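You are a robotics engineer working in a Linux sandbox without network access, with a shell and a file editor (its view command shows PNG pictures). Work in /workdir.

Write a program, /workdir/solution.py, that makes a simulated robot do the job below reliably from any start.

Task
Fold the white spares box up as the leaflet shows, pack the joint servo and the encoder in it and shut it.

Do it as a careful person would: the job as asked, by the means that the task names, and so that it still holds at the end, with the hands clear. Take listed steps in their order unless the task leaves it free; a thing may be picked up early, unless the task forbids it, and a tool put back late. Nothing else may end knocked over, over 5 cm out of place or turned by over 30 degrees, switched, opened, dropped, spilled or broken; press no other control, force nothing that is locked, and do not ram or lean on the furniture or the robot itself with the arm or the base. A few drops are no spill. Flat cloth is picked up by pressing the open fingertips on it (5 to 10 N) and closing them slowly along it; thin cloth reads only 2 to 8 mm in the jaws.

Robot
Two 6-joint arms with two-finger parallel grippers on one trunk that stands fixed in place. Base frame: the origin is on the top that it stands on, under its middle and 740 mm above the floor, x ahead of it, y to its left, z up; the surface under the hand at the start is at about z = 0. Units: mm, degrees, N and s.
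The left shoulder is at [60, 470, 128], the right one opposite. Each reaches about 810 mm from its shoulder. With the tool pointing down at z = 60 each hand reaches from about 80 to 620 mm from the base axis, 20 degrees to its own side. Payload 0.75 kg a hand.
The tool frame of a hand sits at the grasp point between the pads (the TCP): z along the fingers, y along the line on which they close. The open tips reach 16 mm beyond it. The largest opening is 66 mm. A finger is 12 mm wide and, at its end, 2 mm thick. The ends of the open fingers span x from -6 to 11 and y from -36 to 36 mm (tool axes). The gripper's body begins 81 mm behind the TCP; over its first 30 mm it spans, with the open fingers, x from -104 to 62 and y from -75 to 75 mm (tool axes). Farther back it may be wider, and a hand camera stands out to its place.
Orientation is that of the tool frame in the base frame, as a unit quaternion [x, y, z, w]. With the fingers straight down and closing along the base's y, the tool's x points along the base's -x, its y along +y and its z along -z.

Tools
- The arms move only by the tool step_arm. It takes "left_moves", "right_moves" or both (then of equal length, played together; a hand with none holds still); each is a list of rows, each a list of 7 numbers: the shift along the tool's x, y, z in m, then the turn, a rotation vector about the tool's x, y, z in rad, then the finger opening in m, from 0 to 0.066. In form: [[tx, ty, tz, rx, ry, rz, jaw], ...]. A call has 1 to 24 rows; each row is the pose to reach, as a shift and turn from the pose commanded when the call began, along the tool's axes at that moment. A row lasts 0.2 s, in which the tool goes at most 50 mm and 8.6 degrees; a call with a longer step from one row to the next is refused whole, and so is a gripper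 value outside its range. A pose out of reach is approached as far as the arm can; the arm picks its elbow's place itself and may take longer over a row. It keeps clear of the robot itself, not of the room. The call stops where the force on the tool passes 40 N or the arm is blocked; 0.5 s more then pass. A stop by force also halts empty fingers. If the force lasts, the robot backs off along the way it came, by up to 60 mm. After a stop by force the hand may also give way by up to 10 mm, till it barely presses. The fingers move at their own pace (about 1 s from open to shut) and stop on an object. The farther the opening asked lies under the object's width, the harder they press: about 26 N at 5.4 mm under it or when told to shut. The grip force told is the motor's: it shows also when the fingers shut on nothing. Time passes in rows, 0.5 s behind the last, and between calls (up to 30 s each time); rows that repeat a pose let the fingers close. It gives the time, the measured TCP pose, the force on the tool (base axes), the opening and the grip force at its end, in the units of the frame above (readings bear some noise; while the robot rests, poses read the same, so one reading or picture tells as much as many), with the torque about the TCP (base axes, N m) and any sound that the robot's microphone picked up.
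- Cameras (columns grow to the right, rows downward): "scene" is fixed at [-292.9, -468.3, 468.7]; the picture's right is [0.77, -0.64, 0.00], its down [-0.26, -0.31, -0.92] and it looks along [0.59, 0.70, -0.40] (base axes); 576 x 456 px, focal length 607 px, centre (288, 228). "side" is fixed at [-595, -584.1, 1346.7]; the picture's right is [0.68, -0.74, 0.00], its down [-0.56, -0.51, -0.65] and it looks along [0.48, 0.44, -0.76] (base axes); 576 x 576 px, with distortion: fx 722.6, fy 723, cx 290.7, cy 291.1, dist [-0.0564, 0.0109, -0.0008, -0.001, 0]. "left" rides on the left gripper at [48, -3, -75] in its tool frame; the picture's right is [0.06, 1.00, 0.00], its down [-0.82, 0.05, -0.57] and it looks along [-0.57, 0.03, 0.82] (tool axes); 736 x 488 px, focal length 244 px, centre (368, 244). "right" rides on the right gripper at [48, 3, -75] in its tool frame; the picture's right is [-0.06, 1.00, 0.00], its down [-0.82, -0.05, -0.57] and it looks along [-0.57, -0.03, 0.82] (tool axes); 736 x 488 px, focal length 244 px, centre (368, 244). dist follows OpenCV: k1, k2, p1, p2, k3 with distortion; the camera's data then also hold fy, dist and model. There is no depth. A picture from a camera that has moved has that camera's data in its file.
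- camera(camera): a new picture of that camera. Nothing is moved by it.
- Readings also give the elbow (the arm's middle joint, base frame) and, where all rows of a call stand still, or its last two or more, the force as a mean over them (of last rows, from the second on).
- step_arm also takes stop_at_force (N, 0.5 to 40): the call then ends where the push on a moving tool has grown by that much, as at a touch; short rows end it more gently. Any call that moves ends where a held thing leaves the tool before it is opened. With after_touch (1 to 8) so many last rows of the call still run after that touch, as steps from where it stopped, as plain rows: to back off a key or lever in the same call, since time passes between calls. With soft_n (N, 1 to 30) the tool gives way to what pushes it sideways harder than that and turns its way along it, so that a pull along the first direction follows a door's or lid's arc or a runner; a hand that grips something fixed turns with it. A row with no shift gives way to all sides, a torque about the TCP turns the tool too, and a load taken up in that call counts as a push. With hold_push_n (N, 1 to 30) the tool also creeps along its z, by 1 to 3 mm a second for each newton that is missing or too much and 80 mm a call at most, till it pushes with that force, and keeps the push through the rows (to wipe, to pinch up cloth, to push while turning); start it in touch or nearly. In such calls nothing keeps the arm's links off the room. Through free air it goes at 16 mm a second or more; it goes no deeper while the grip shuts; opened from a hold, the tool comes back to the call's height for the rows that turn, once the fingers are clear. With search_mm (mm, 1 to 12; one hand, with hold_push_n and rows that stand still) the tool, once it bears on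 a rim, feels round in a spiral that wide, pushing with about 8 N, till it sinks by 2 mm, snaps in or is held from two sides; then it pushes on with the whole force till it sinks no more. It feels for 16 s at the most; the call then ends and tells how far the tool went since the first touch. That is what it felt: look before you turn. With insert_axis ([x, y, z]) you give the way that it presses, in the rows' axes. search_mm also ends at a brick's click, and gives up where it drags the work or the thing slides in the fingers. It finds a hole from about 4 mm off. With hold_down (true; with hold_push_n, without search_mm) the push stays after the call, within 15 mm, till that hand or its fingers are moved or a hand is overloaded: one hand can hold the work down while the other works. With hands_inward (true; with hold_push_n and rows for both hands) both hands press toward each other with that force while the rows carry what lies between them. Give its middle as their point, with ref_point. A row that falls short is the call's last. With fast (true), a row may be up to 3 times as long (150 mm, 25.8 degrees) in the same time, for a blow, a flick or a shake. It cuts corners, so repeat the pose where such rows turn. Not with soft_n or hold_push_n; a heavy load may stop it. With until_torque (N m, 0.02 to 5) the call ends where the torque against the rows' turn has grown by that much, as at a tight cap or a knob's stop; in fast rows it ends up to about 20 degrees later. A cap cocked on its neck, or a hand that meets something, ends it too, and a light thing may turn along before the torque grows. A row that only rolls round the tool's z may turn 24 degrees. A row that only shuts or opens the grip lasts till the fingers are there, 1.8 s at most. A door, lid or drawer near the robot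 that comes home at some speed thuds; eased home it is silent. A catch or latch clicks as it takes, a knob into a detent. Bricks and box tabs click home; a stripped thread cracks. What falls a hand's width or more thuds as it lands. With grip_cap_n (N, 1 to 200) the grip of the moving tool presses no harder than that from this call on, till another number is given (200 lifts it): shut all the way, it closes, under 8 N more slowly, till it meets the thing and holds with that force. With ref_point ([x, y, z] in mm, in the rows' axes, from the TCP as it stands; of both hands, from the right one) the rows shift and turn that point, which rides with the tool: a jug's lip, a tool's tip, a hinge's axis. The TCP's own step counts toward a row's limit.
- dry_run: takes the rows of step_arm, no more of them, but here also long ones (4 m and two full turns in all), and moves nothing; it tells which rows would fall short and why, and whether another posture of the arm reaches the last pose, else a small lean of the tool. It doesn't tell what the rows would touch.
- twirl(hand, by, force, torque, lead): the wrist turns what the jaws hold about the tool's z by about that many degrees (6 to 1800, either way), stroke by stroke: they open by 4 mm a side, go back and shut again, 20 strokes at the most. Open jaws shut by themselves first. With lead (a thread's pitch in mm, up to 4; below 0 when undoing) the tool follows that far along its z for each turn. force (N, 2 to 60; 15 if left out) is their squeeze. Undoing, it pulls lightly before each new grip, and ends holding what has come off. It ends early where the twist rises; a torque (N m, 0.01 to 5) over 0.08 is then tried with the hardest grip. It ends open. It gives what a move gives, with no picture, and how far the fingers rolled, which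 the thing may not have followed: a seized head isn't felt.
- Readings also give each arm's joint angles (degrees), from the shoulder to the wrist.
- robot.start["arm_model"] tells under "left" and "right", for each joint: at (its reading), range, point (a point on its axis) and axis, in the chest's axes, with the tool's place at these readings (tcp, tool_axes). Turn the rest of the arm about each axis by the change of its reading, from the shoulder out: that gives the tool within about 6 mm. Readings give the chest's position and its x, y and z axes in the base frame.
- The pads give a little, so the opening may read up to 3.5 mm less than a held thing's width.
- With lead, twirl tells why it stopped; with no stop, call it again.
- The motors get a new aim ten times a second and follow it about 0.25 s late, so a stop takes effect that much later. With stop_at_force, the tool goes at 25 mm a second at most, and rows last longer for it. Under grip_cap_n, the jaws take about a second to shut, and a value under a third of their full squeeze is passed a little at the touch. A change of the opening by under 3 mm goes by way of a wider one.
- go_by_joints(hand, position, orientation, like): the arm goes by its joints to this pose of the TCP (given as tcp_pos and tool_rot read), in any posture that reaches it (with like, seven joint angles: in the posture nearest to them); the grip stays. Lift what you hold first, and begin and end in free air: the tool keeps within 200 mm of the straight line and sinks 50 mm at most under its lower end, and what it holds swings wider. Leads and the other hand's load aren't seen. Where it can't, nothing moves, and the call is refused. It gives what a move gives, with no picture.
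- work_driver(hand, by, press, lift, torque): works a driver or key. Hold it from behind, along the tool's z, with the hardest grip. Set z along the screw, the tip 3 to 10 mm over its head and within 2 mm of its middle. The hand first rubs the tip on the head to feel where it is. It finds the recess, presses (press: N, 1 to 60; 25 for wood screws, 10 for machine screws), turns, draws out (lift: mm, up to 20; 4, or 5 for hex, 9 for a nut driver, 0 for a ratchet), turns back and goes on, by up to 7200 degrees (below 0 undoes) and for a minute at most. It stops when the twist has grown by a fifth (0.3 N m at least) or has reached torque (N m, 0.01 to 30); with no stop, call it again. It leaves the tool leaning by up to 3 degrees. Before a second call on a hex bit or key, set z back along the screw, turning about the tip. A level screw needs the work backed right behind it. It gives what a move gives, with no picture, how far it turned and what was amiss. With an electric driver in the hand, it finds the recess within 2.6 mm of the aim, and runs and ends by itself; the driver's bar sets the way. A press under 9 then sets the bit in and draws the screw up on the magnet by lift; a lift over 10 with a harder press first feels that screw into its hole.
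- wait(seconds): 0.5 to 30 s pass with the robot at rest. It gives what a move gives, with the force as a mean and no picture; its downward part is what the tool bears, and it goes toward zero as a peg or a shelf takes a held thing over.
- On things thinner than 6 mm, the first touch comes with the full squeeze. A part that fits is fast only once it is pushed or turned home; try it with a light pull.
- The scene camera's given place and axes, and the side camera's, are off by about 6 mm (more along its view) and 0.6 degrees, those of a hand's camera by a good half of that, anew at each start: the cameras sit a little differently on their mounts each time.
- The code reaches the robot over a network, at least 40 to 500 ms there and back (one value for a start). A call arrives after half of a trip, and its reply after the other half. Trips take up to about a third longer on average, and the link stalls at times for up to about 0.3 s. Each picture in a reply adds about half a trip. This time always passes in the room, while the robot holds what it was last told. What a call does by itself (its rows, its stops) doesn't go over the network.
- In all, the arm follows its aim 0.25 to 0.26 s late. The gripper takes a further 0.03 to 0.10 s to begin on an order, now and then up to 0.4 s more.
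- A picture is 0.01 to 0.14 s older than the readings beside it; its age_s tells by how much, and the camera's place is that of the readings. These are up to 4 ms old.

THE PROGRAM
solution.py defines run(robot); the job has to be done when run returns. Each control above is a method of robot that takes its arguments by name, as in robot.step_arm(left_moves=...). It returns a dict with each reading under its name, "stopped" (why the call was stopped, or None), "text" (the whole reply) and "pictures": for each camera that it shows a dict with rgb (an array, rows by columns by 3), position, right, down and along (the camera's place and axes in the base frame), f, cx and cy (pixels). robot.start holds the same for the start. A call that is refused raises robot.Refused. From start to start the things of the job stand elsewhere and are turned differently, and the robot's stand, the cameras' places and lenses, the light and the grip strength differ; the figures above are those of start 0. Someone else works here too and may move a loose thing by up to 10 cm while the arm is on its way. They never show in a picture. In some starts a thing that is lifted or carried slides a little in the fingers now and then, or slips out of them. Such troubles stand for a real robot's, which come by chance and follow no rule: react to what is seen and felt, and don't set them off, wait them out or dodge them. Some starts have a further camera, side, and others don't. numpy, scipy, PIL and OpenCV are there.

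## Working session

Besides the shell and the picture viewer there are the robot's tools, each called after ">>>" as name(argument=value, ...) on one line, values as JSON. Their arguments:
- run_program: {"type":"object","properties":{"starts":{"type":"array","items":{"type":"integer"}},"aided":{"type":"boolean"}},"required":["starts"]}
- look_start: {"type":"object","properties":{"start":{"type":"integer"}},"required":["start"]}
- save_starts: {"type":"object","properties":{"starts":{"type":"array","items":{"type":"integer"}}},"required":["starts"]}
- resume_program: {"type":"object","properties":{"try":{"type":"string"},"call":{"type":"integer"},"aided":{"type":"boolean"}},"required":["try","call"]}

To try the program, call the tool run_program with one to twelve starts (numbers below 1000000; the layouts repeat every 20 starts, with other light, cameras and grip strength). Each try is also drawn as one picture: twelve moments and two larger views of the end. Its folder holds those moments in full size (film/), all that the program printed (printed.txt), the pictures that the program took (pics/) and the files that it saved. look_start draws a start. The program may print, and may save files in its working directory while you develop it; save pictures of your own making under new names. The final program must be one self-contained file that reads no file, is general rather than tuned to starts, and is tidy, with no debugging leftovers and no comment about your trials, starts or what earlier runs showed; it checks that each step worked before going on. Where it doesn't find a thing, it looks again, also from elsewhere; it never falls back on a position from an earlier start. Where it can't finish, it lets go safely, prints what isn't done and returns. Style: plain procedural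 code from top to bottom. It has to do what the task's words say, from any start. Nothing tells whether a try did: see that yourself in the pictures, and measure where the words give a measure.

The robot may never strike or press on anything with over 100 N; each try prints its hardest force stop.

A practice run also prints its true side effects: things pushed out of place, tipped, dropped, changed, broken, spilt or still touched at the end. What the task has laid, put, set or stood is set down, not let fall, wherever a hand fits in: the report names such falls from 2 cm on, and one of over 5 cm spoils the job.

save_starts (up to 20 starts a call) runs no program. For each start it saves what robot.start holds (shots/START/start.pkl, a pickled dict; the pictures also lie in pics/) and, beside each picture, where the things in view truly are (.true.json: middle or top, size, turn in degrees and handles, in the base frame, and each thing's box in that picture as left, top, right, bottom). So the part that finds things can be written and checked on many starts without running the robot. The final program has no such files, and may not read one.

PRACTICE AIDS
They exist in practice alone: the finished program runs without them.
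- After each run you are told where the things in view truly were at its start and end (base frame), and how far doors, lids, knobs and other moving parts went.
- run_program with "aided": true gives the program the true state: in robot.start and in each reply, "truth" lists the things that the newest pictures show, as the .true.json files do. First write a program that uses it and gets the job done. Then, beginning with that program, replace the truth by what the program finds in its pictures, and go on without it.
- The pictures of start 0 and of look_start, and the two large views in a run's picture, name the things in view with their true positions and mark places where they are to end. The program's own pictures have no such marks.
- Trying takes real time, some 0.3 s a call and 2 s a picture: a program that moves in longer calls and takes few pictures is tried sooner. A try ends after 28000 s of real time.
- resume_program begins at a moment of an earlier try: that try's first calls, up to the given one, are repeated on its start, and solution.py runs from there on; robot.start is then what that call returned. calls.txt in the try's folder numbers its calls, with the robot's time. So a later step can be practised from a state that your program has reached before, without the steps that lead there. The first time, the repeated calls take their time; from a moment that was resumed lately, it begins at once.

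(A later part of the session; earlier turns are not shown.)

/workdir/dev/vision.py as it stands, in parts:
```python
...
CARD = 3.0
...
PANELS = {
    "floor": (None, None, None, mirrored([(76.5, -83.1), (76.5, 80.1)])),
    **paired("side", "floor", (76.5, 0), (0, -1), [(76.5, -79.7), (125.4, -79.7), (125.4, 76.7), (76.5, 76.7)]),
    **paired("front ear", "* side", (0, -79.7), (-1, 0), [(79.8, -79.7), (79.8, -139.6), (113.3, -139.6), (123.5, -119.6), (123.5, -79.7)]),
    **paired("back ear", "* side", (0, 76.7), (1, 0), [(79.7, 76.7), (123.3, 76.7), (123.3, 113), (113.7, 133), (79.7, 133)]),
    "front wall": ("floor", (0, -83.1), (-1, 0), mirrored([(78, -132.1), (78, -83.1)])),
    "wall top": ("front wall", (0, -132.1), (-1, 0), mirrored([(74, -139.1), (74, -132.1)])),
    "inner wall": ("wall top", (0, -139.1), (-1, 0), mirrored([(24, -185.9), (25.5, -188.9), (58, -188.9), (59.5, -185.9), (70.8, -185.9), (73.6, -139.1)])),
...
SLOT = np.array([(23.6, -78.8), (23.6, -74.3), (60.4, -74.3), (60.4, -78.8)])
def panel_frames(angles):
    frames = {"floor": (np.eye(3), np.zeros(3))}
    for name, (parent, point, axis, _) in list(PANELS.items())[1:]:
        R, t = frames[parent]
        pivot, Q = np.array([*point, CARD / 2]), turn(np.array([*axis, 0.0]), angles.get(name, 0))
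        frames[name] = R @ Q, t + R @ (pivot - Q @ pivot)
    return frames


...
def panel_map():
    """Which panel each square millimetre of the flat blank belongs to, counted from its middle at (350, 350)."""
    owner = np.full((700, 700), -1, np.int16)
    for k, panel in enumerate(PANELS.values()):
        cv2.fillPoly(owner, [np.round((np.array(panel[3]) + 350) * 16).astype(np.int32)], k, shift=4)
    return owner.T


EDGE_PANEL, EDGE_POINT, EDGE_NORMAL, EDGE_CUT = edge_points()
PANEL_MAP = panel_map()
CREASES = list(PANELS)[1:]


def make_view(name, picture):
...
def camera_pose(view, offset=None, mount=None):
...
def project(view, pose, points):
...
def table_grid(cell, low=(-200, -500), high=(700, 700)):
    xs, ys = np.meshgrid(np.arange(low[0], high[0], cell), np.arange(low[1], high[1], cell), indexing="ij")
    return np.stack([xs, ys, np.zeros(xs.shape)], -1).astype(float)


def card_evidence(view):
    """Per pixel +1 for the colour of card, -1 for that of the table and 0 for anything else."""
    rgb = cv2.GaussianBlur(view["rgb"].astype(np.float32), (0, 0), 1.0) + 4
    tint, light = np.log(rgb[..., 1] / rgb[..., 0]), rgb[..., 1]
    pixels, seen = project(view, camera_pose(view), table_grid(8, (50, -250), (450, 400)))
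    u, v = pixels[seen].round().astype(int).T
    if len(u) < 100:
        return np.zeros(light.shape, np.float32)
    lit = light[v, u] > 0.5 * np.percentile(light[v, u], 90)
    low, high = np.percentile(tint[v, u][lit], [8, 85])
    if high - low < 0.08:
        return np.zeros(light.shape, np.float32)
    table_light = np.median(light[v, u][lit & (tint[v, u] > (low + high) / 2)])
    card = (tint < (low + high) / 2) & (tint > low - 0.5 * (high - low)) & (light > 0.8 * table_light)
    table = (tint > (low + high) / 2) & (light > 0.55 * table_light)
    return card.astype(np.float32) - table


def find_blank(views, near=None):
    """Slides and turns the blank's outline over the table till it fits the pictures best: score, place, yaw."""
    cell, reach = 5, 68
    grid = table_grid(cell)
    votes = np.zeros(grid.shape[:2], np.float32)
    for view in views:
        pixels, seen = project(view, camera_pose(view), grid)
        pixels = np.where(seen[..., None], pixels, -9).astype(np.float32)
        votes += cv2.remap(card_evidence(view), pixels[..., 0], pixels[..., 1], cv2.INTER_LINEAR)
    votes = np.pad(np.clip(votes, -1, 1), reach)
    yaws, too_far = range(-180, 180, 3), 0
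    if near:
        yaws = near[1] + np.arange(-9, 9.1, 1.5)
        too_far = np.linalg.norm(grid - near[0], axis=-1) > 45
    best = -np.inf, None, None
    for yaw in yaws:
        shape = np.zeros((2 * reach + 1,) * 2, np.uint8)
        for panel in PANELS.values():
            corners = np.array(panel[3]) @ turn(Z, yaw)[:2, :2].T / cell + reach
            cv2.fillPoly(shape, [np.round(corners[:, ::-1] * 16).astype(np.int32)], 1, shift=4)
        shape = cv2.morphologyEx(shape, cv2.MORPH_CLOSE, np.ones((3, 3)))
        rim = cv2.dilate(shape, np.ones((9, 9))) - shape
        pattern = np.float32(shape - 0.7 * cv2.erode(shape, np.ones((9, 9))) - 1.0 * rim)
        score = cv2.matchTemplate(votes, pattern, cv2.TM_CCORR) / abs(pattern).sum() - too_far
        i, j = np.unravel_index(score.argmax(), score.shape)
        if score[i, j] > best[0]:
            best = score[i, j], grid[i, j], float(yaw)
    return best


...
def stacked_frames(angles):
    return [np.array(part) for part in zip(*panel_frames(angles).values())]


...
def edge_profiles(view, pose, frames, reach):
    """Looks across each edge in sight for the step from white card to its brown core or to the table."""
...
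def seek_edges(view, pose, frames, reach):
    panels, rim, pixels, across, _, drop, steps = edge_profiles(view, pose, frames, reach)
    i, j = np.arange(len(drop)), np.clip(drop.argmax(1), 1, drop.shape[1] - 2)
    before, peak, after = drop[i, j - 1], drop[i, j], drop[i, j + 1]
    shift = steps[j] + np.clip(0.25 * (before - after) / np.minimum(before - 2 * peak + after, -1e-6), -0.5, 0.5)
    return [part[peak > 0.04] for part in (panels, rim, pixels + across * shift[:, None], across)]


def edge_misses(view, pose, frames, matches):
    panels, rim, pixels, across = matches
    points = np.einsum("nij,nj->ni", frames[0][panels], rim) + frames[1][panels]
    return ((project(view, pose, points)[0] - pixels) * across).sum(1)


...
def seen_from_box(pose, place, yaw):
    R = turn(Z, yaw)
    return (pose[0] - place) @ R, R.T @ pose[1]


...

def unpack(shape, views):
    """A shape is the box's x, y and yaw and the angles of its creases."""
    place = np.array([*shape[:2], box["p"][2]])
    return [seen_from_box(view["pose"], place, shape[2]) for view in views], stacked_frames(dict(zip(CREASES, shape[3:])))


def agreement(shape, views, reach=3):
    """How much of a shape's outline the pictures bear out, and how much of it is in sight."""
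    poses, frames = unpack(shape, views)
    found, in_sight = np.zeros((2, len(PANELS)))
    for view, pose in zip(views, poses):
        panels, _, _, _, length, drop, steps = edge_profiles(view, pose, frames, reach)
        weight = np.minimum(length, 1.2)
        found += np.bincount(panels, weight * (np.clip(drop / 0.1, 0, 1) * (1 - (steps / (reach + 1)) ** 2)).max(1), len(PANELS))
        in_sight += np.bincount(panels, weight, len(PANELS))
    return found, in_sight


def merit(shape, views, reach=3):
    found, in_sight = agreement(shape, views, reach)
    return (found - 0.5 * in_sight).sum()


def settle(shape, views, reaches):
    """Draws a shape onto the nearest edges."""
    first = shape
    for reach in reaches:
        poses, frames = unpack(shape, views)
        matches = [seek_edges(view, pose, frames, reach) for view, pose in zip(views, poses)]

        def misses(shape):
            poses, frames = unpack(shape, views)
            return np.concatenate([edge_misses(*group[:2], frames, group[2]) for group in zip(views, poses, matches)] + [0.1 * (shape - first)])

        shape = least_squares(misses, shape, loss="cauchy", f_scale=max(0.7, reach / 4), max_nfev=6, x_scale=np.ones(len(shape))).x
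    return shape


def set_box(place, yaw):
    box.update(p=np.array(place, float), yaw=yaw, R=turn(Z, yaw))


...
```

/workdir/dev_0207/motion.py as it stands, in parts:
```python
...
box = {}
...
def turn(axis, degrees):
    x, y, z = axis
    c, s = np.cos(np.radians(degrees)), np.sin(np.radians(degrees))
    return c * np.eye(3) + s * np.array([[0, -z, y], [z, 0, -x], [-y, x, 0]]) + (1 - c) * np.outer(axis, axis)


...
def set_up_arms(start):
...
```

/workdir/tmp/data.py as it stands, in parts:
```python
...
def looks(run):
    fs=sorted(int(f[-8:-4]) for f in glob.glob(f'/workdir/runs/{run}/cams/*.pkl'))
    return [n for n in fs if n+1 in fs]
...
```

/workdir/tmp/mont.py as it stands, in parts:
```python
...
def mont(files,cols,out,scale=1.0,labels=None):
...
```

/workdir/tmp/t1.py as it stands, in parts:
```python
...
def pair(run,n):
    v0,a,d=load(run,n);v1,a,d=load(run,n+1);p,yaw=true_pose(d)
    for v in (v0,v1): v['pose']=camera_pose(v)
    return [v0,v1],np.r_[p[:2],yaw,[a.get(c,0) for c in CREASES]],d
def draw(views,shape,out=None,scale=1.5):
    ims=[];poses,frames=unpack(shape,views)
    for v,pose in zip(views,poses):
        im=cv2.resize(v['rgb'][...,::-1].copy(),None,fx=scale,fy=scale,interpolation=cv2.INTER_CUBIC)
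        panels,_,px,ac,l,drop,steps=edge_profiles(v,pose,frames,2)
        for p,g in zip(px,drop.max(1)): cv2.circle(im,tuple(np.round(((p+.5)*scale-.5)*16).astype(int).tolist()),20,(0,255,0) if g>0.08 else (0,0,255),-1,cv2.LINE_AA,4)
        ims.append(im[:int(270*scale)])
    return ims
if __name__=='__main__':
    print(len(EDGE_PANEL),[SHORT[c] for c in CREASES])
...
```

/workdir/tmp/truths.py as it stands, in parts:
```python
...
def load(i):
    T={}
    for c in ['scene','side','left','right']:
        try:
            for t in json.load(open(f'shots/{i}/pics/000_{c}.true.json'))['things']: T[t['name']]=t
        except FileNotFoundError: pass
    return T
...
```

View /workdir/tmp/m.png

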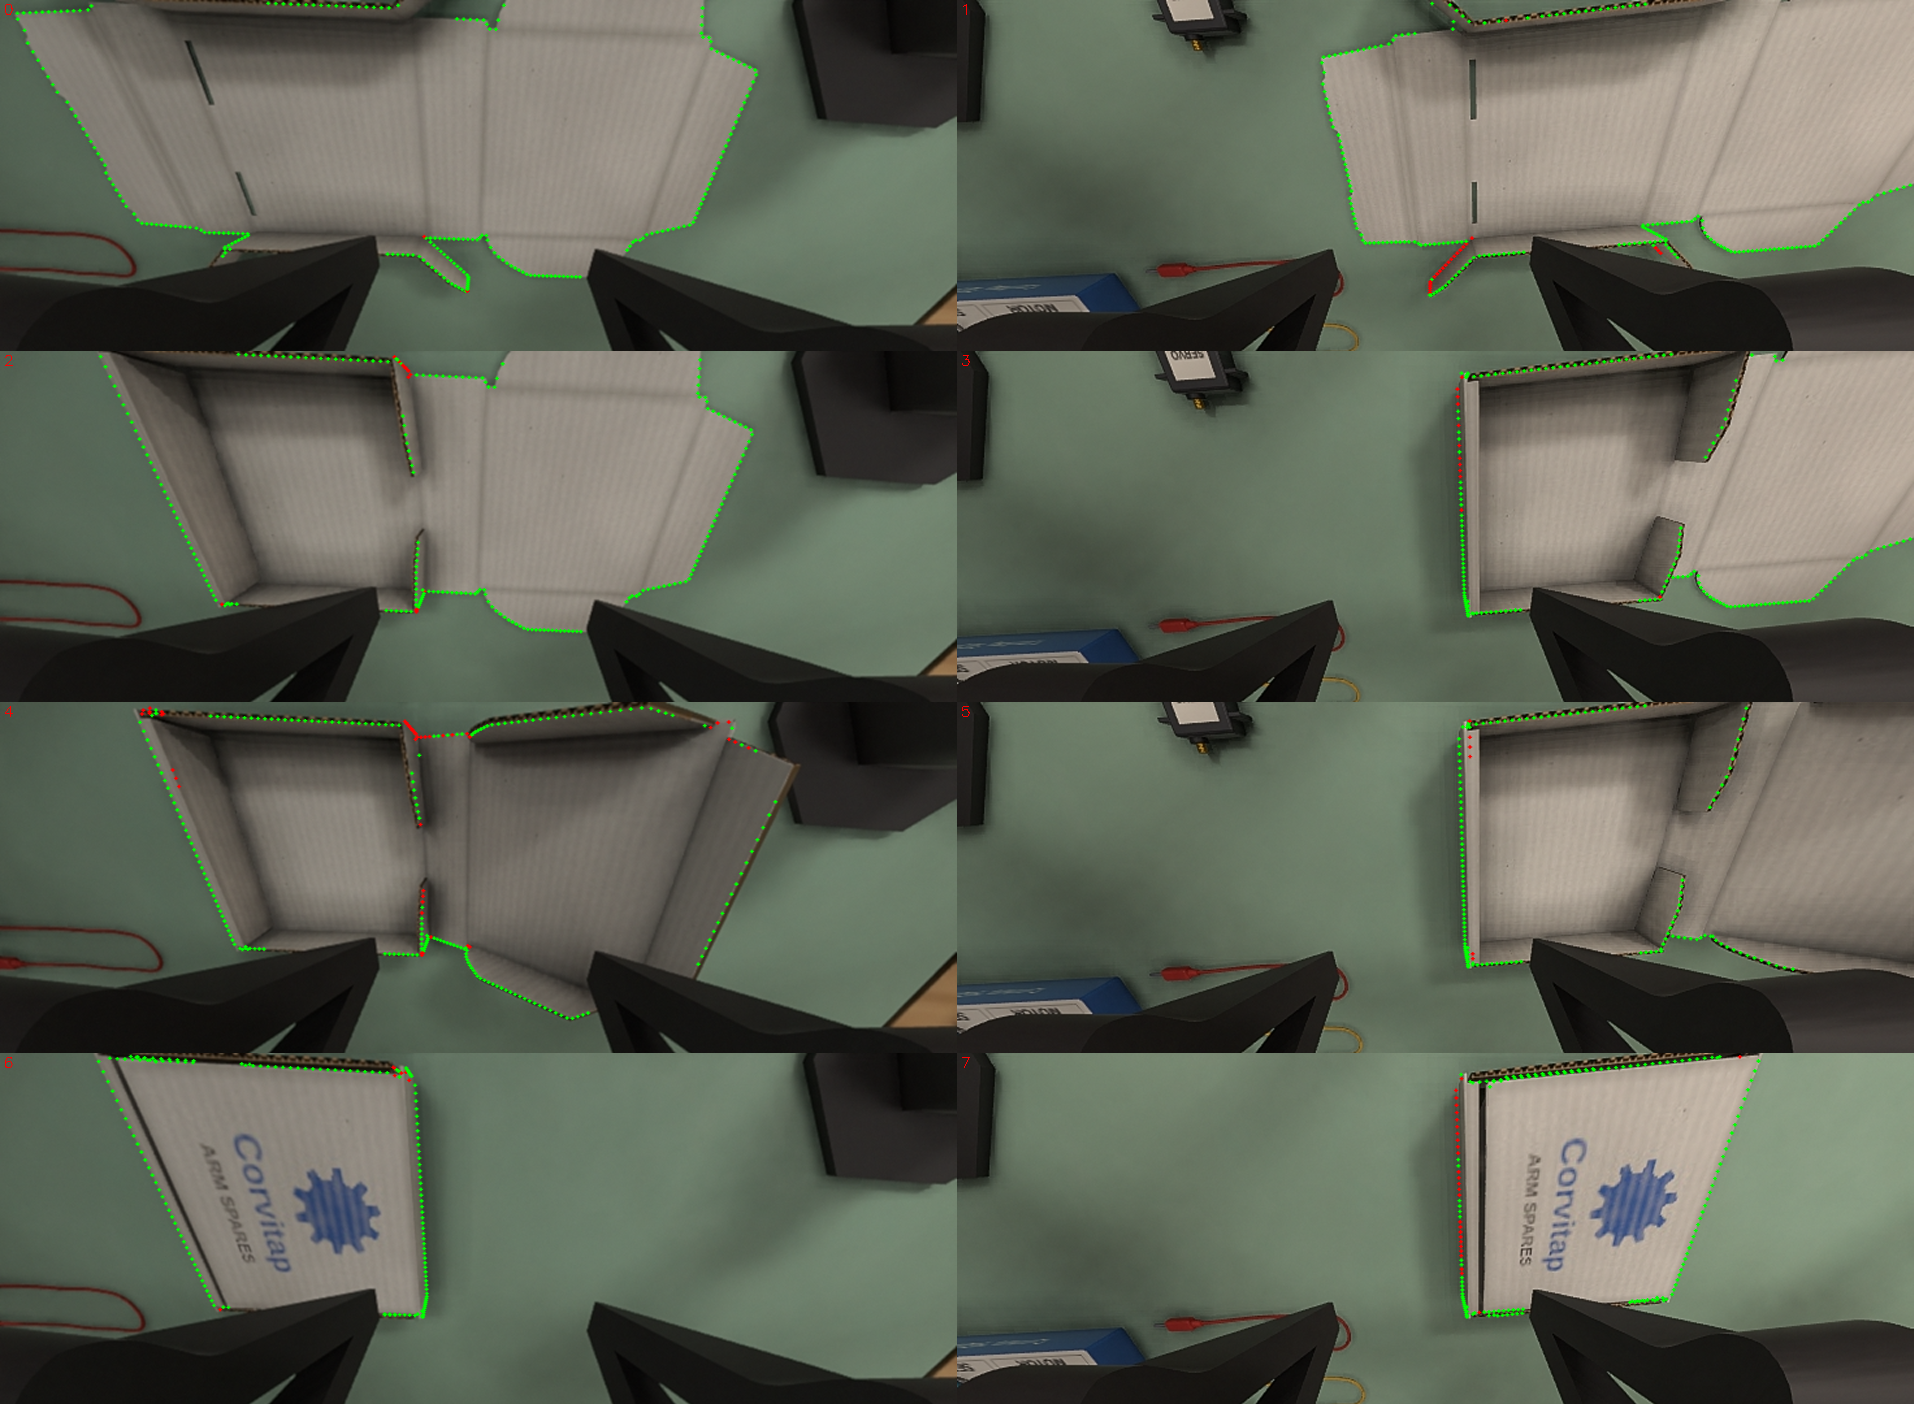

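```bash
cd /workdir; python - <<'E'
s=open('dev/vision.py').read()
s=s.replace('''    for k, panel in enumerate(PANELS.values()):
        cv2.fillPoly(owner, [np.round((np.array(panel[3]) + 350) * 16).astype(np.int32)], k, shift=4)
''','''    for k, outline in [*enumerate(panel[3] for panel in PANELS.values()), (-1, SLOT), (-1, SLOT * [-1, 1])]:
        cv2.fillPoly(owner, [np.round((np.array(outline) + 350) * 16).astype(np.int32)], k, shift=4)
''')
s=s.replace('''def set_box(''','''def shifted_onto_card(shape, views):
    """Slides and turns a shape over the table till its panels lie on the colour of card in all pictures."""
    R, t = stacked_frames(dict(zip(CREASES, shape[3:])))
    points = (np.einsum("nij,nj->ni", R[EDGE_PANEL], EDGE_POINT - 3 * EDGE_NORMAL) + t[EDGE_PANEL])[::6] + box["p"][2] * Z
    evidence = [cv2.GaussianBlur(card_evidence(view), (0, 0), 2) for view in views]
    for step, count, turns in ((12, 11, np.arange(-40, 41, 5)), (3, 3, np.arange(-4.5, 4.6, 1.5))):
        shifts = table_grid(step, [-step * count] * 2, [step * count + 1] * 2).reshape(-1, 3) + [*shape[:2], 0]
        scores = np.zeros((len(turns), len(shifts)))
        for view, card in zip(views, evidence):
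            for k, yaw in enumerate(shape[2] + turns):
                pixels, seen = project(view, view["pose"], shifts[:, None] + points @ turn(Z, yaw).T)
                u, v = np.where(seen, pixels.transpose(2, 0, 1) + 0.5, 0).astype(int)
                scores[k] += (seen * np.minimum(card[v, u], 0.3)).sum(1)
        k, n = np.unravel_index(scores.argmax(), scores.shape)
        shape = np.r_[shifts[n, :2], shape[2] + turns[k], shape[3:]]
    return shape


def fit_shape(views, guesses):
    """The shape that fits the pictures best, sought from some guesses, and the share of its outline that they bear out."""
    def best_of(shapes):
        return max(shapes, key=lambda shape: merit(shape, views))

    def improved(shape):
        for _ in range(2):
            for k, name in enumerate(CREASES):
                found, in_sight = agreement(shape, views)
                if found[k + 1] < 0.75 * in_sight[k + 1]:
                    angles = np.arange(-10, 110, 1.5) if name in ("back wall", "lid") else np.arange(-60, 140, 4)
                    shape = best_of([shape] + [np.r_[shape[:3 + k], a, shape[4 + k:]] for a in angles])
            shape = best_of([shape, settle(shape, views, (5, 2))])
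        return shape

    def share(shape):
        found, in_sight = agreement(shape, views)
        return found.sum() / (in_sight.sum() + 10)

    shape = improved(best_of(settle(guess, views, (9, 5, 2)) for guess in guesses))
    if share(shape) < 0.8:
        shape = best_of([shape] + [improved(settle(shifted_onto_card(guess, views), views, (9, 5, 2))) for guess in guesses])
    return shape, share(shape)


def set_box(''')
open('dev/vision.py','w').write(s)
E
cat > tmp/t2.py <<'E'
import sys,time;sys.path.insert(0,'/workdir/tmp')
from t1 import *
rng=np.random.default_rng(int(sys.argv[3]) if len(sys.argv)>3 else 0)
run=sys.argv[1];mode=sys.argv[2];prev=None
for n in looks(run):
    views,T,d=pair(run,n)
    if prev is None: prev=T
    if abs(T[3:]-prev[3:]).max()<3 and mode!='far': prev=T;continue
    moved=abs(T[3:]-prev[3:])>3
    exp=np.r_[prev[:3],np.where(moved,T[3:]+rng.normal(0,4,14),prev[3:])]
    G=[prev.copy(),exp] if mode!='blind' else [prev.copy()]
    off=np.r_[rng.normal(0,4,2),rng.normal(0,1.5)] if mode!='far' else np.r_[rng.uniform(-70,70,2),rng.uniform(-25,25)]
    for g in G: g[:3]+=off
    t=time.time();s,sh=fit_shape(views,G);e=s-T
    print(n,f'{sh:.2f} {merit(s,views):.0f}/{merit(settle(T,views,(3,2)),views):.0f}',e[:3],' '.join(f'{SHORT[c]}{T[3+k]:.0f}{e[3+k]:+.0f}' for k,c in enumerate(CREASES) if abs(e[3+k])>3),f'{time.time()-t:.1f}s')
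    prev=T
E
export OMP_NUM_THREADS=1 OPENBLAS_NUM_THREADS=1; (python tmp/t2.py 059_start9 norm > tmp/o1; python tmp/t2.py 059_start2 blind >> tmp/o1) & (python tmp/t2.py 059_start4 norm > tmp/o2;python tmp/t2.py 059_start19 far >> tmp/o2); wait; cat tmp/o1; echo; cat tmp/o2
```

```text
Still running in the background as job /tmp/bash_jobs.1000/b5936789f827 (pid 6594).
```

```bash
cd /workdir; cat tmp/o1; echo; cat tmp/o2; ps aux | grep t2.py | head; uptime
```

```text
112 0.96 234/235 [-0.3  0.3 -0.1]  3.5s
133 0.96 246/246 [0.4 0.3 0. ] LFE-36+6 LBE-32-4 3.0s
153 0.96 257/257 [ 0.1 -0.   0.1] LFE-36+4 3.7s
173 0.96 248/247 [ 0.2  0.1 -0. ] LW0+6 3.0s
206 0.95 257/256 [ 0.3 -0.1  0.4] LW0+3 5.3s
228 0.61 65/207 [  0.5 -37.    0.1] RS87+25 RFE84-13 LFE88+6 RBE84-84 LBE84-82 FW26+48 WT26-13 IW30-5 LID0+42 RW0-52 LW1+27 FL0-42 48.4s
242 0.95 224/226 [-0.1 -0.4  0.4] WT27+3 IW30-3 LW1+5 34.2s
263 0.56 30/190 [-2.2 15.2 -0.5] RS87-126 LS89-149 RFE84-83 LFE82+281 RBE84-139 LBE84-16 FW23+3 WT38-26 IW40+6 RW0+6 LW1-33 FL0-7 44.6s
125 0.94 246/246 [-0.2  0.4  0.5] RS93+18 RFE-40+42 RBE-40+38 3.9s
146 0.90 274/267 [-0.1  0.4  0.4] LS93+7 LFE-36+121 LBE-31-25 WT-0-5 IW0+6 5.7s
166 0.95 270/271 [-0.2  0.   0.5]  5.7s
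186 0.95 260/260 [ 0.1 -0.4  0.2] WT-0+4 IW0-4 3.5s
217 0.80 156/169 [ 0.5 -0.3  0.4] RFE90-16 LFE90+8 FW89+23 WT86-87 IW93-93 LW0+5 9.4s
227 0.75 129/28 [-1.3  4.1 -0.2] RS90-3 RFE90+22 LFE90+26 FW89-4 WT86-57 IW93-87 BW14-5 LID-1-5 LW0-16 23.4s
238 0.73 106/86 [1.2 2.3 0.3] LS90-4 RFE90-14 LFE90-18 FW89-9 WT86-38 BW41-7 RW0+6 LW0+24 FL1-17 23.2s
257 0.81 140/106 [0.7 1.1 0.8] RFE90-10 LFE90-146 FW89-8 WT86-34 FL-2+8 6.9s
268 0.85 179/118 [0.4 2.6 0.7] RFE90-6 LFE90-6 FW89-5 WT86-70 LID6-6 FL43-103 4.8s
326 0.70 95/122 [0.6 7.7 0.2] LFE90-6 RBE89-9 LBE89-9 FW89+6 IW93-105 BW88-15 LID94-89 RW89-49 FL86-43 17.2s

125 0.95 254/254 [ 0.5 -0.2  0.1] LS0+8 2.6s
146 0.95 254/254 [0.  0.1 0. ] LBE-33+5 3.4s
166 0.93 235/237 [-0.1 -0.   0.1] LFE-37+37 4.3s
186 0.93 242/242 [ 0.2 -0.5  0.2] LW0+6 4.3s
217 0.92 183/176 [-0.2  0.2  0.3] WT95-5 3.5s
227 0.89 179/171 [ 0.1  0.6 -0.1] RFE90+6 5.1s
238 0.87 178/166 [ 0.5  3.6 -0. ] RBE86+5 LBE86+6 FW89-4 BW41+4 LID6-5 FL1+12 8.5s
257 0.89 196/184 [-0.2  3.4 -0.1] RBE86+5 LBE86+6 FW89-3 BW40+5 LID5-6 FL-4-12 7.5s
268 0.90 204/180 [-0.1  3.6  0. ] RBE86+5 LBE86+6 FW89-4 BW38+5 LID5-5 6.1s
316 0.81 151/142 [0.7 8.  0.1] RFE90-10 LFE90-4 FW89-9 BW87+9 7.7s
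agent     6724  0.0  0.0   4320  2648 ?        S    02:16   0:00 grep t2.py
 02:16:50 up  7:38,  0 users,  load average: 1.08, 1.09, 0.72
```

```bash
cd /workdir; pkill -f t2.py; python - <<'E'
import sys;sys.path.insert(0,'/workdir/tmp')
from t1 import *
import truths
def stats(view):
    rgb = cv2.GaussianBlur(view["rgb"].astype(np.float32), (0, 0), 1.0) + 4
    tint, light = np.log(rgb[..., 1] / rgb[..., 0]), rgb[..., 1]
    pixels, seen = project(view, camera_pose(view), table_grid(8, (50, -250), (450, 400)))
    u, v = pixels[seen].round().astype(int).T
    lit = light[v, u] > 0.5 * np.percentile(light[v, u], 90)
    return np.percentile(tint[v, u][lit], [8, 85])
for i in range(20):
    st=pickle.load(open(f'shots/{i}/start.pkl','rb'));set_up_arms(st)
    print(i,' '.join(f"{n[:2]} {(s:=stats(make_view(n,p)))[1]:.2f}/{s[1]-s[0]:.2f}" for n,p in st['pictures'].items()),end=' || ' if i%2==0 else '\n')
for run in ('059_start2','059_start19'):
    print([f"{(s:=stats(load(run,n)[0]))[1]:.2f}/{s[1]-s[0]:.2f}" for n in looks(run)[::2]])
views,T,d=pair('059_start2',227);print([t for t in d['truth'] if t['name']=='white spares box'])
ims=draw(views,T,scale=1.2)
views,T,d=pair('059_start4',238);ims+=draw(views,T,scale=1.2)
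views,T,d=pair('059_start9',228);ims+=draw(views,T,scale=1.2)
mont(ims,2,'tmp/m.png')
E
```

```text
0 sc 0.17/0.20 ri 0.19/0.20 le 0.19/0.21 si 0.20/0.20 || 1 sc 0.07/0.19 ri 0.12/0.20 le 0.12/0.20 si 0.14/0.21
2 sc 0.19/0.21 ri 0.15/0.02 le 0.20/0.21 si 0.12/0.20 || 3 sc 0.21/0.21 ri 0.23/0.19 le 0.23/0.22 si 0.21/0.21
4 sc 0.18/0.21 ri 0.18/0.21 le 0.11/0.21 si 0.18/0.21 || 5 sc 0.24/0.20 ri 0.24/0.21 le 0.23/0.22 si 0.32/0.22
6 sc 0.10/0.20 ri 0.13/0.20 le 0.15/0.21 si 0.14/0.21 || 7 sc 0.20/0.21 ri 0.18/0.20 le 0.16/0.21 si 0.19/0.21
8 sc 0.19/0.21 ri 0.16/0.20 le 0.13/0.20 si 0.15/0.21 || 9 sc 0.14/0.20 ri 0.19/0.22 le 0.16/0.21 si 0.15/0.21
10 sc 0.18/0.20 ri 0.18/0.20 le 0.16/0.20 si 0.18/0.20 || 11 sc 0.12/0.19 ri 0.12/0.19 le 0.15/0.20 si 0.14/0.19
12 sc 0.14/0.20 ri 0.13/0.20 le 0.19/0.21 si 0.20/0.21 || 13 sc 0.18/0.19 ri 0.15/0.19 le 0.22/0.21 si 0.18/0.19
14 sc 0.19/0.20 ri 0.21/0.20 le 0.21/0.20 si 0.17/0.19 || 15 sc 0.17/0.18 ri 0.16/0.19 le 0.19/0.20 si 0.18/0.20
16 sc 0.19/0.20 ri 0.17/0.19 le 0.14/0.21 si 0.17/0.20 || 17 sc 0.15/0.21 ri 0.12/0.20 le 0.11/0.20 si 0.21/0.21
18 sc 0.17/0.21 ri 0.22/0.20 le 0.17/0.21 si 0.20/0.21 || 19 sc 0.20/0.21 ri 0.21/0.21 le 0.18/0.21 si 0.20/0.21
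['0.20/0.21', '0.19/0.20', '0.19/0.20', '0.19/0.20', '0.19/0.21', '0.20/0.21', '0.20/0.22', '0.20/0.22', '0.20/0.21', '0.20/0.21']
['0.17/0.21', '0.17/0.21', '0.17/0.20', '0.17/0.21', '0.17/0.21', '0.17/0.21', '0.17/0.21', '0.17/0.21', '0.17/0.21', '0.17/0.21']
[{'name': 'white spares box', 'centre': [199.0, 44.0, 13.0], 'size': [153.0, 163.0, 3.0], 'yaw': 3.0, 'tilt': 8, 'foot_top_z': [0.0, 27.0]}]
```

View /workdir/tmp/m.png

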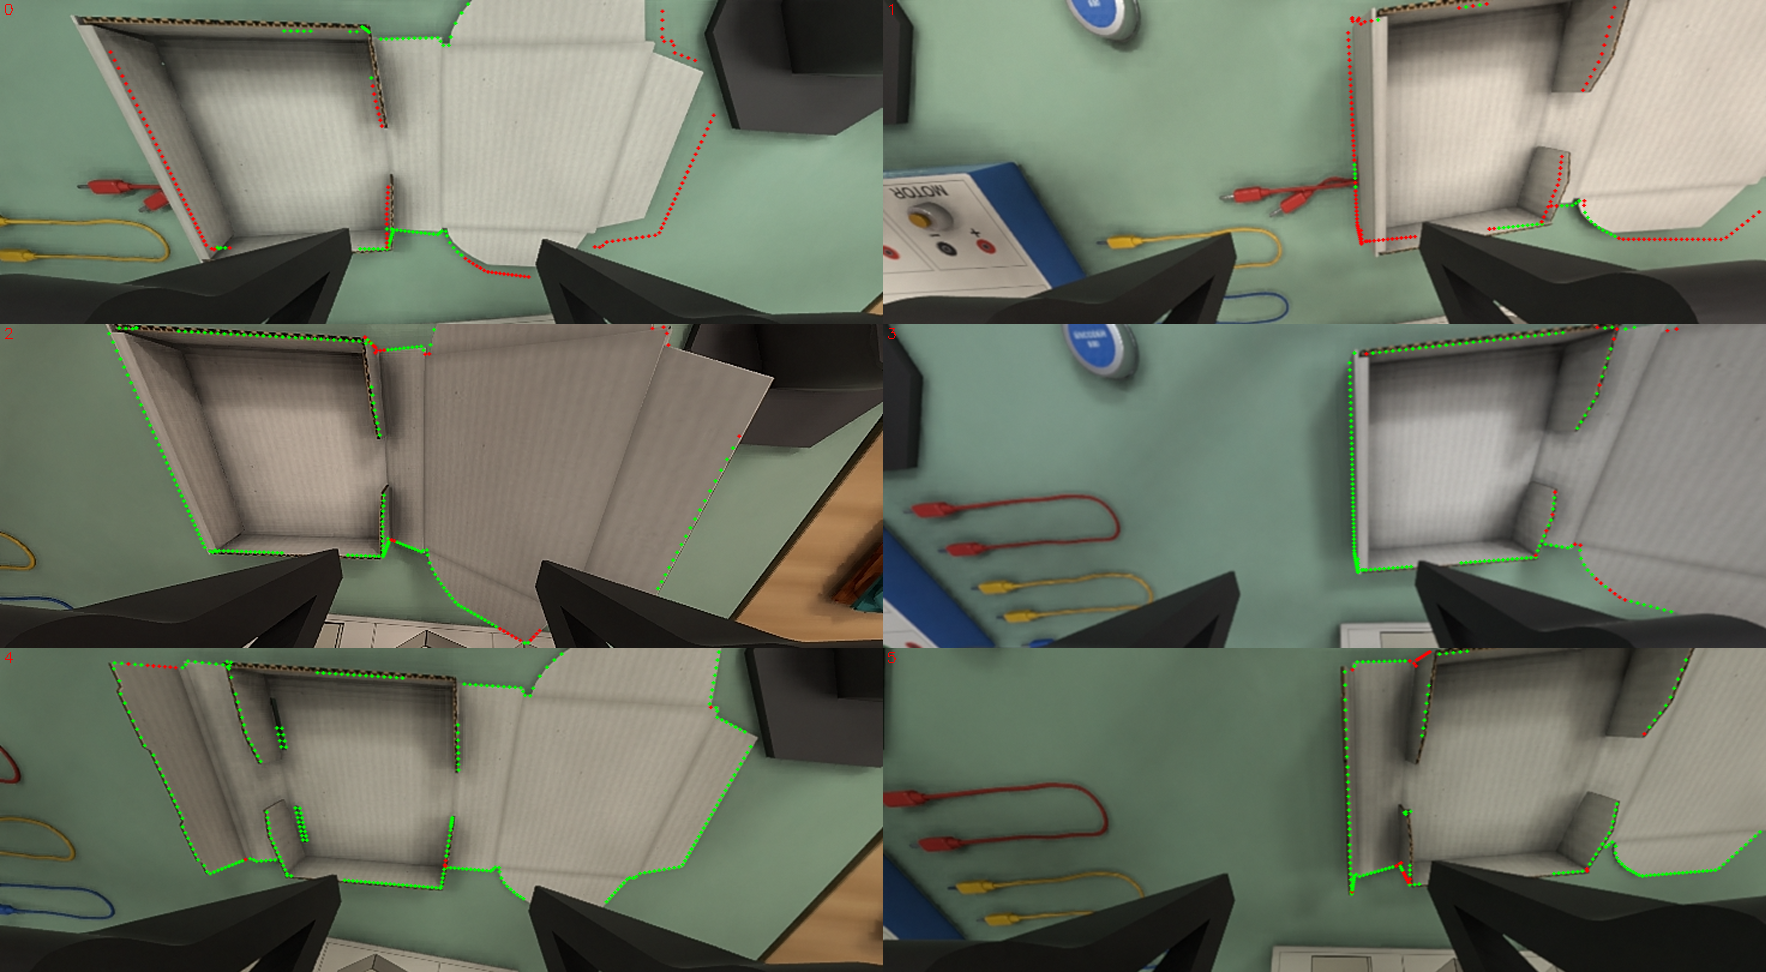

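```bash
cd /workdir; python - <<'E'
s=open('dev/vision.py').read()
s=s.replace('''    "floor": (None, None, None, mirrored''','''    "floor": ("table", (0, 80.1), (-1, 0), mirrored''')
s=s.replace('''    frames = {"floor": (np.eye(3), np.zeros(3))}
    for name, (parent, point, axis, _) in list(PANELS.items())[1:]:
        R, t = frames[parent]
''','''    frames = {}
    for name, (parent, point, axis, _) in PANELS.items():
        R, t = frames.get(parent, (np.eye(3), np.zeros(3)))
''')
s=s.replace('CREASES = list(PANELS)[1:]\n','CORNERS = [np.array([(x, y, CARD / 2) for x, y in panel[3]]) for panel in PANELS.values()]\n')
a=s.index('def card_evidence');b=s.index('def find_blank')
s=s[:a]+'''def card_evidence(view):
    """Per pixel +1 for the colour of card, -1 for that of the table and 0 for anything else."""
    if "card" not in view:
        rgb = cv2.GaussianBlur(view["rgb"].astype(np.float32), (0, 0), 1.0) + 4
        tint, light = np.log(rgb[..., 1] / rgb[..., 0]), rgb[..., 1]
        lit = light > 0.5 * np.percentile(light, 90)
        tint -= np.median(tint[lit & (tint > np.percentile(tint[lit], 92) - 0.08)])
        table_light = np.median(light[lit & (tint > -0.1)])
        card = (tint < -0.11) & (tint > -0.31) & (light > 0.6 * table_light)
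        view["card"] = card.astype(np.float32) - ((tint > -0.09) & (light > 0.5 * table_light))
    return view["card"]


'''+s[b:]
a=s.index('def unpack');b=s.index('def set_box')
s=s[:a]+'''def unpack(shape, views):
    """A shape lists the angles of the panels, then the box's x, y and yaw."""
    place = np.array([*shape[-3:-1], box["p"][2]])
    return [seen_from_box(view["pose"], place, shape[-1]) for view in views], stacked_frames(dict(zip(PANELS, shape)))


def agreement(shape, views):
    """For each panel, how much of its outline the pictures bear out and how much is in sight; and how much card it all covers."""
    poses, frames = unpack(shape, views)
    corners = np.concatenate([c @ R.T + t for c, R, t in zip(CORNERS, *frames)])
    (found, in_sight), covered = np.zeros((2, len(PANELS))), 0
    for view, pose in zip(views, poses):
        panels, _, pixels, _, length, drop, steps = edge_profiles(view, pose, frames, 3)
        weight = np.minimum(length, 1.2)
        found += np.bincount(panels, weight * (np.clip(drop / 0.1, 0, 1) * (1 - (steps / 4) ** 2)).max(1), len(PANELS))
        in_sight += np.bincount(panels, weight, len(PANELS))
        card = card_evidence(view)[::2, ::2]
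        cover = np.zeros(card.shape, np.uint8)
        outlines = np.clip(project(view, pose, corners)[0] * 8, -1e5, 1e5).astype(np.int32)
        for outline in np.split(outlines, np.cumsum([len(c) for c in CORNERS])[:-1]):
            cv2.fillPoly(cover, [outline], 1, shift=4)
        covered += card[cover > 0].sum()
    return found, in_sight, covered


def merit(shape, views):
    found, in_sight, covered = agreement(shape, views)
    return (found - 0.6 * in_sight).sum() + 0.1 * covered


def settle(shape, views, reaches, loose=()):
    """Draws a shape onto the nearest edges, moving the box and its loose panels."""
    first, free = shape, np.eye(len(shape))[[name in loose for name in PANELS] + [True] * 3]
    x = np.zeros(len(free))
    for reach in reaches:
        poses, frames = unpack(first + x @ free, views)
        matches = [seek_edges(view, pose, frames, reach) for view, pose in zip(views, poses)]

        def misses(x):
            poses, frames = unpack(first + x @ free, views)
            return np.concatenate([edge_misses(*group[:2], frames, group[2]) for group in zip(views, poses, matches)] + [0.1 * x])

        x = least_squares(misses, x, loss="cauchy", f_scale=max(0.7, reach / 4), max_nfev=8, x_scale=3.0).x
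    return first + x @ free


def shifted_onto_card(shape, views):
    """Slides and turns a shape over the table till its panels lie on the colour of card in all pictures."""
    R, t = unpack(shape, [])[1]
    points = (np.einsum("nij,nj->ni", R[EDGE_PANEL], EDGE_POINT - 3 * EDGE_NORMAL) + t[EDGE_PANEL])[::7] + box["p"][2] * Z
    evidence = [cv2.GaussianBlur(np.minimum(card_evidence(view), 0.3), (0, 0), 2) for view in views]
    for step, count, turns in ((12, 11, np.arange(-40, 41, 5)), (3, 4, np.arange(-4.5, 4.6, 1.5))):
        shifts = table_grid(step, [-step * count] * 2, [step * count + 1] * 2).reshape(-1, 3) + [*shape[-3:-1], 0]
        scores = np.zeros((len(turns), len(shifts)))
        for view, card in zip(views, evidence):
            for k, yaw in enumerate(shape[-1] + turns):
                pixels, seen = project(view, view["pose"], shifts[:, None] + points @ turn(Z, yaw).T)
                u, v = np.where(seen, pixels.transpose(2, 0, 1) + 0.5, 0).astype(int)
                scores[k] += (seen * card[v, u]).sum(1)
        k, n = np.unravel_index(scores.argmax(), scores.shape)
        shape = np.r_[shape[:-3], shifts[n, :2], shape[-1] + turns[k]]
    return shape


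def fit_shape(views, guesses, loose):
    """The shape that fits the pictures best, sought from some guesses, and the share of its outline that they bear out."""
    def best_of(shapes):
        return max(shapes, key=lambda shape: merit(shape, views))

    def improved(shape):
        for _ in range(3):
            before = shape
            for k, name in enumerate(PANELS):
                found, in_sight, _ = agreement(shape, views)
                if name in loose and found[k] < 0.85 * in_sight[k] + 2:
                    angles = {"floor": range(0, 20, 2), "back wall": range(0, 100, 2), "lid": range(-10, 110, 3)}.get(name, range(-60, 140, 5))
                    option = best_of(np.r_[shape[:k], a, shape[k + 1:]] for a in angles)
                    shape = option if merit(option, views) > merit(shape, views) + 2 else shape
            shape = best_of([settle(shape, views, (3, 2), loose), settle(shape, views, (8, 4, 2), loose)])
            if abs(shape - before).max() < 5:
                break
        found, in_sight, _ = agreement(shape, views)
        return merit(shape, views), found.sum() / (in_sight.sum() + 10), shape

    fits = [improved(best_of(settle(guess, views, (14, 8, 4)) for guess in guesses))]
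    for guess in guesses:
        if max(fits, key=lambda fit: fit[0])[1] < 0.8:
            fits.append(improved(settle(shifted_onto_card(guess, views), views, (8, 4))))
    return max(fits, key=lambda fit: fit[0])[:0:-1]


'''+s[b:]
open('dev/vision.py','w').write(s)
s=open('tmp/t1.py').read()
s=s.replace("np.r_[p[:2],yaw,[a.get(c,0) for c in CREASES]]","np.r_[[a.get(c,0) for c in PANELS],p[:2],yaw]")
s=s[:s.index("if __name__")]
open('tmp/t1.py','w').write(s)
E
cat > tmp/t2.py <<'E'
import sys,time;sys.path.insert(0,'/workdir/tmp')
from t1 import *
rng=np.random.default_rng(int(sys.argv[3]) if len(sys.argv)>3 else 0)
run=sys.argv[1];mode=sys.argv[2];prev=None;N=list(PANELS);SHORT['floor']='T'
for n in looks(run):
    views,T,d=pair(run,n)
    if prev is None: prev=T
    if abs(T-prev)[:-3].max()<3: prev=T;continue
    latched=prev[N.index('front wall')]>85 and prev[N.index('wall top')]>78
    loose=[c for c in N if (c=='floor' or 'lid' in c or c=='back wall')==latched]
    moved=abs(T-prev)>3;moved[-3:]=False
    exp=np.where(moved,T+rng.normal(0,3,18),prev)
    G=[prev.copy(),exp] if mode!='blind' else [prev.copy()]
    off=np.r_[rng.normal(0,4,2),rng.normal(0,1.5)] if mode!='far' else np.r_[rng.uniform(-70,70,2),rng.uniform(-25,25)]
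    for g in G: g[-3:]+=off
    t=time.time();s,sh=fit_shape(views,G,loose);e=s-T
    print(n,f'{sh:.2f} {merit(s,views)-merit(settle(T,views,(3,2),loose),views):.0f}',e[-3:],' '.join(f'{SHORT[c]}{T[k]:.0f}{e[k]:+.0f}' for k,c in enumerate(N) if abs(e[k])>3),f'{time.time()-t:.0f}s',flush=True)
    prev=T
E
export OMP_NUM_THREADS=1 OPENBLAS_NUM_THREADS=1; (python tmp/t2.py 059_start9 norm > tmp/o1; python tmp/t2.py 059_start2 blind >> tmp/o1) & (python tmp/t2.py 059_start4 norm > tmp/o2;python tmp/t2.py 059_start19 far >> tmp/o2); wait; cat tmp/o1; echo; cat tmp/o2
```

```text
112 0.96 1 [-0.2  0.5 -0.1]  3s
133 0.96 1 [0.5 0.4 0. ] LFE-36+8 9s
153 0.96 -1 [0.1 0.2 0.1] LFE-36+5 10s
173 0.96 0 [ 0.2  0.4 -0. ]  4s
206 0.95 -0 [0.3 0.7 0.3] WT52-4 IW40+4 10s
228 0.93 7 [ 0.2  0.4 -0. ]  55s
242 0.90 -82 [0.1 0.3 0.3] RS87-125 RFE84-82 RBE84-159 IW30-4 19s
263 0.87 -71 [-0.2  0.7  0. ] LS89-89 FW23-6 WT38+214 IW40-230 58s
125 0.93 -58 [-0.1  0.7  0.4] RS93-136 RFE-40+79 RBE-40+76 LBE0+8 8s
146 0.95 -1 [0.3 0.6 0.4] LBE-31-7 7s
166 0.95 0 [0.  0.4 0.4]  7s
186 0.95 -0 [0.3 0.2 0.1]  6s
217 0.80 -44 [0.5 1.  0.4] RFE90-33 LFE90+7 FW89+23 WT86-89 IW93-92 7s
227 0.91 109 [-0.9 -0.1  0.2] T0+9 BW14+4 LID-1-5 LW0-5 6s
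238 0.83 -12 [-0.6  1.1  0.3] T0+5 FL1-6 7s
257 0.87 4 [-0.6  1.1  0.3] T0+4 LID5-3 FL-2+5 5s
268 0.89 1 [-0.3  0.6  0.3] T0+4 LID6-4 5s
326 0.77 -62 [0.8 8.3 0.3] RBE89-4 LBE89-4 BW88+5 LID94+3 LW88-17 FL86-20 24s

125 0.95 0 [ 0.5 -0.2  0.1] LS0+8 9s
146 0.95 1 [0.  0.3 0. ]  10s
166 0.94 10 [-0.1 -0.1  0.1]  10s
186 0.93 0 [ 0.2 -0.2  0.1]  5s
217 0.91 1 [-0.2  0.4  0.3] RFE90+9 LFE90+9 IW84-54 10s
227 0.92 4 [-0.8  0.6 -0.3]  4s
238 0.88 -10 [-0.2  0.5 -0.2] LW0+3 FL1-7 8s
257 0.92 6 [-0.8  1.  -0.3] FL-4+4 7s
268 0.92 -1 [-0.6  0.4 -0.1]  3s
316 0.89 37 [ 2.  -0.3  0.1] LBE89+5 LID92-5 LW88-9 6s
112 0.93 -61 [-0.1  0.5  0.4] LS0+8 RBE-42+60 WT-0-3 37s
133 0.95 0 [-0.   0.6 -0. ]  5s
153 0.96 -0 [0.  0.3 0.2]  51s
173 0.96 -0 [-0.2  0.5  0.1]  10s
204 0.94 7 [-0.2  1.1 -0.3] WT91-60 13s
214 0.91 -8 [-1.3  1.6 -0.2] BW15+6 LID-0-6 LW0-13 19s
225 0.84 -11 [-0.3  1.1 -0.1] LW0-41 FL1-7 12s
244 0.28 -839 [-12.   39.6   6.4] T0-6 BW40+45 LID4-37 RW88+5 FL-5-31 34s
255 0.43 -618 [  0.1 -26.4  -0.2] BW38-16 LID4+17 LW89-156 FL44-54 40s
316 0.92 27 [ 1.   0.8 -0.1] LBE89+5 RW88-29 LW88-9 FL88-13 35s
```

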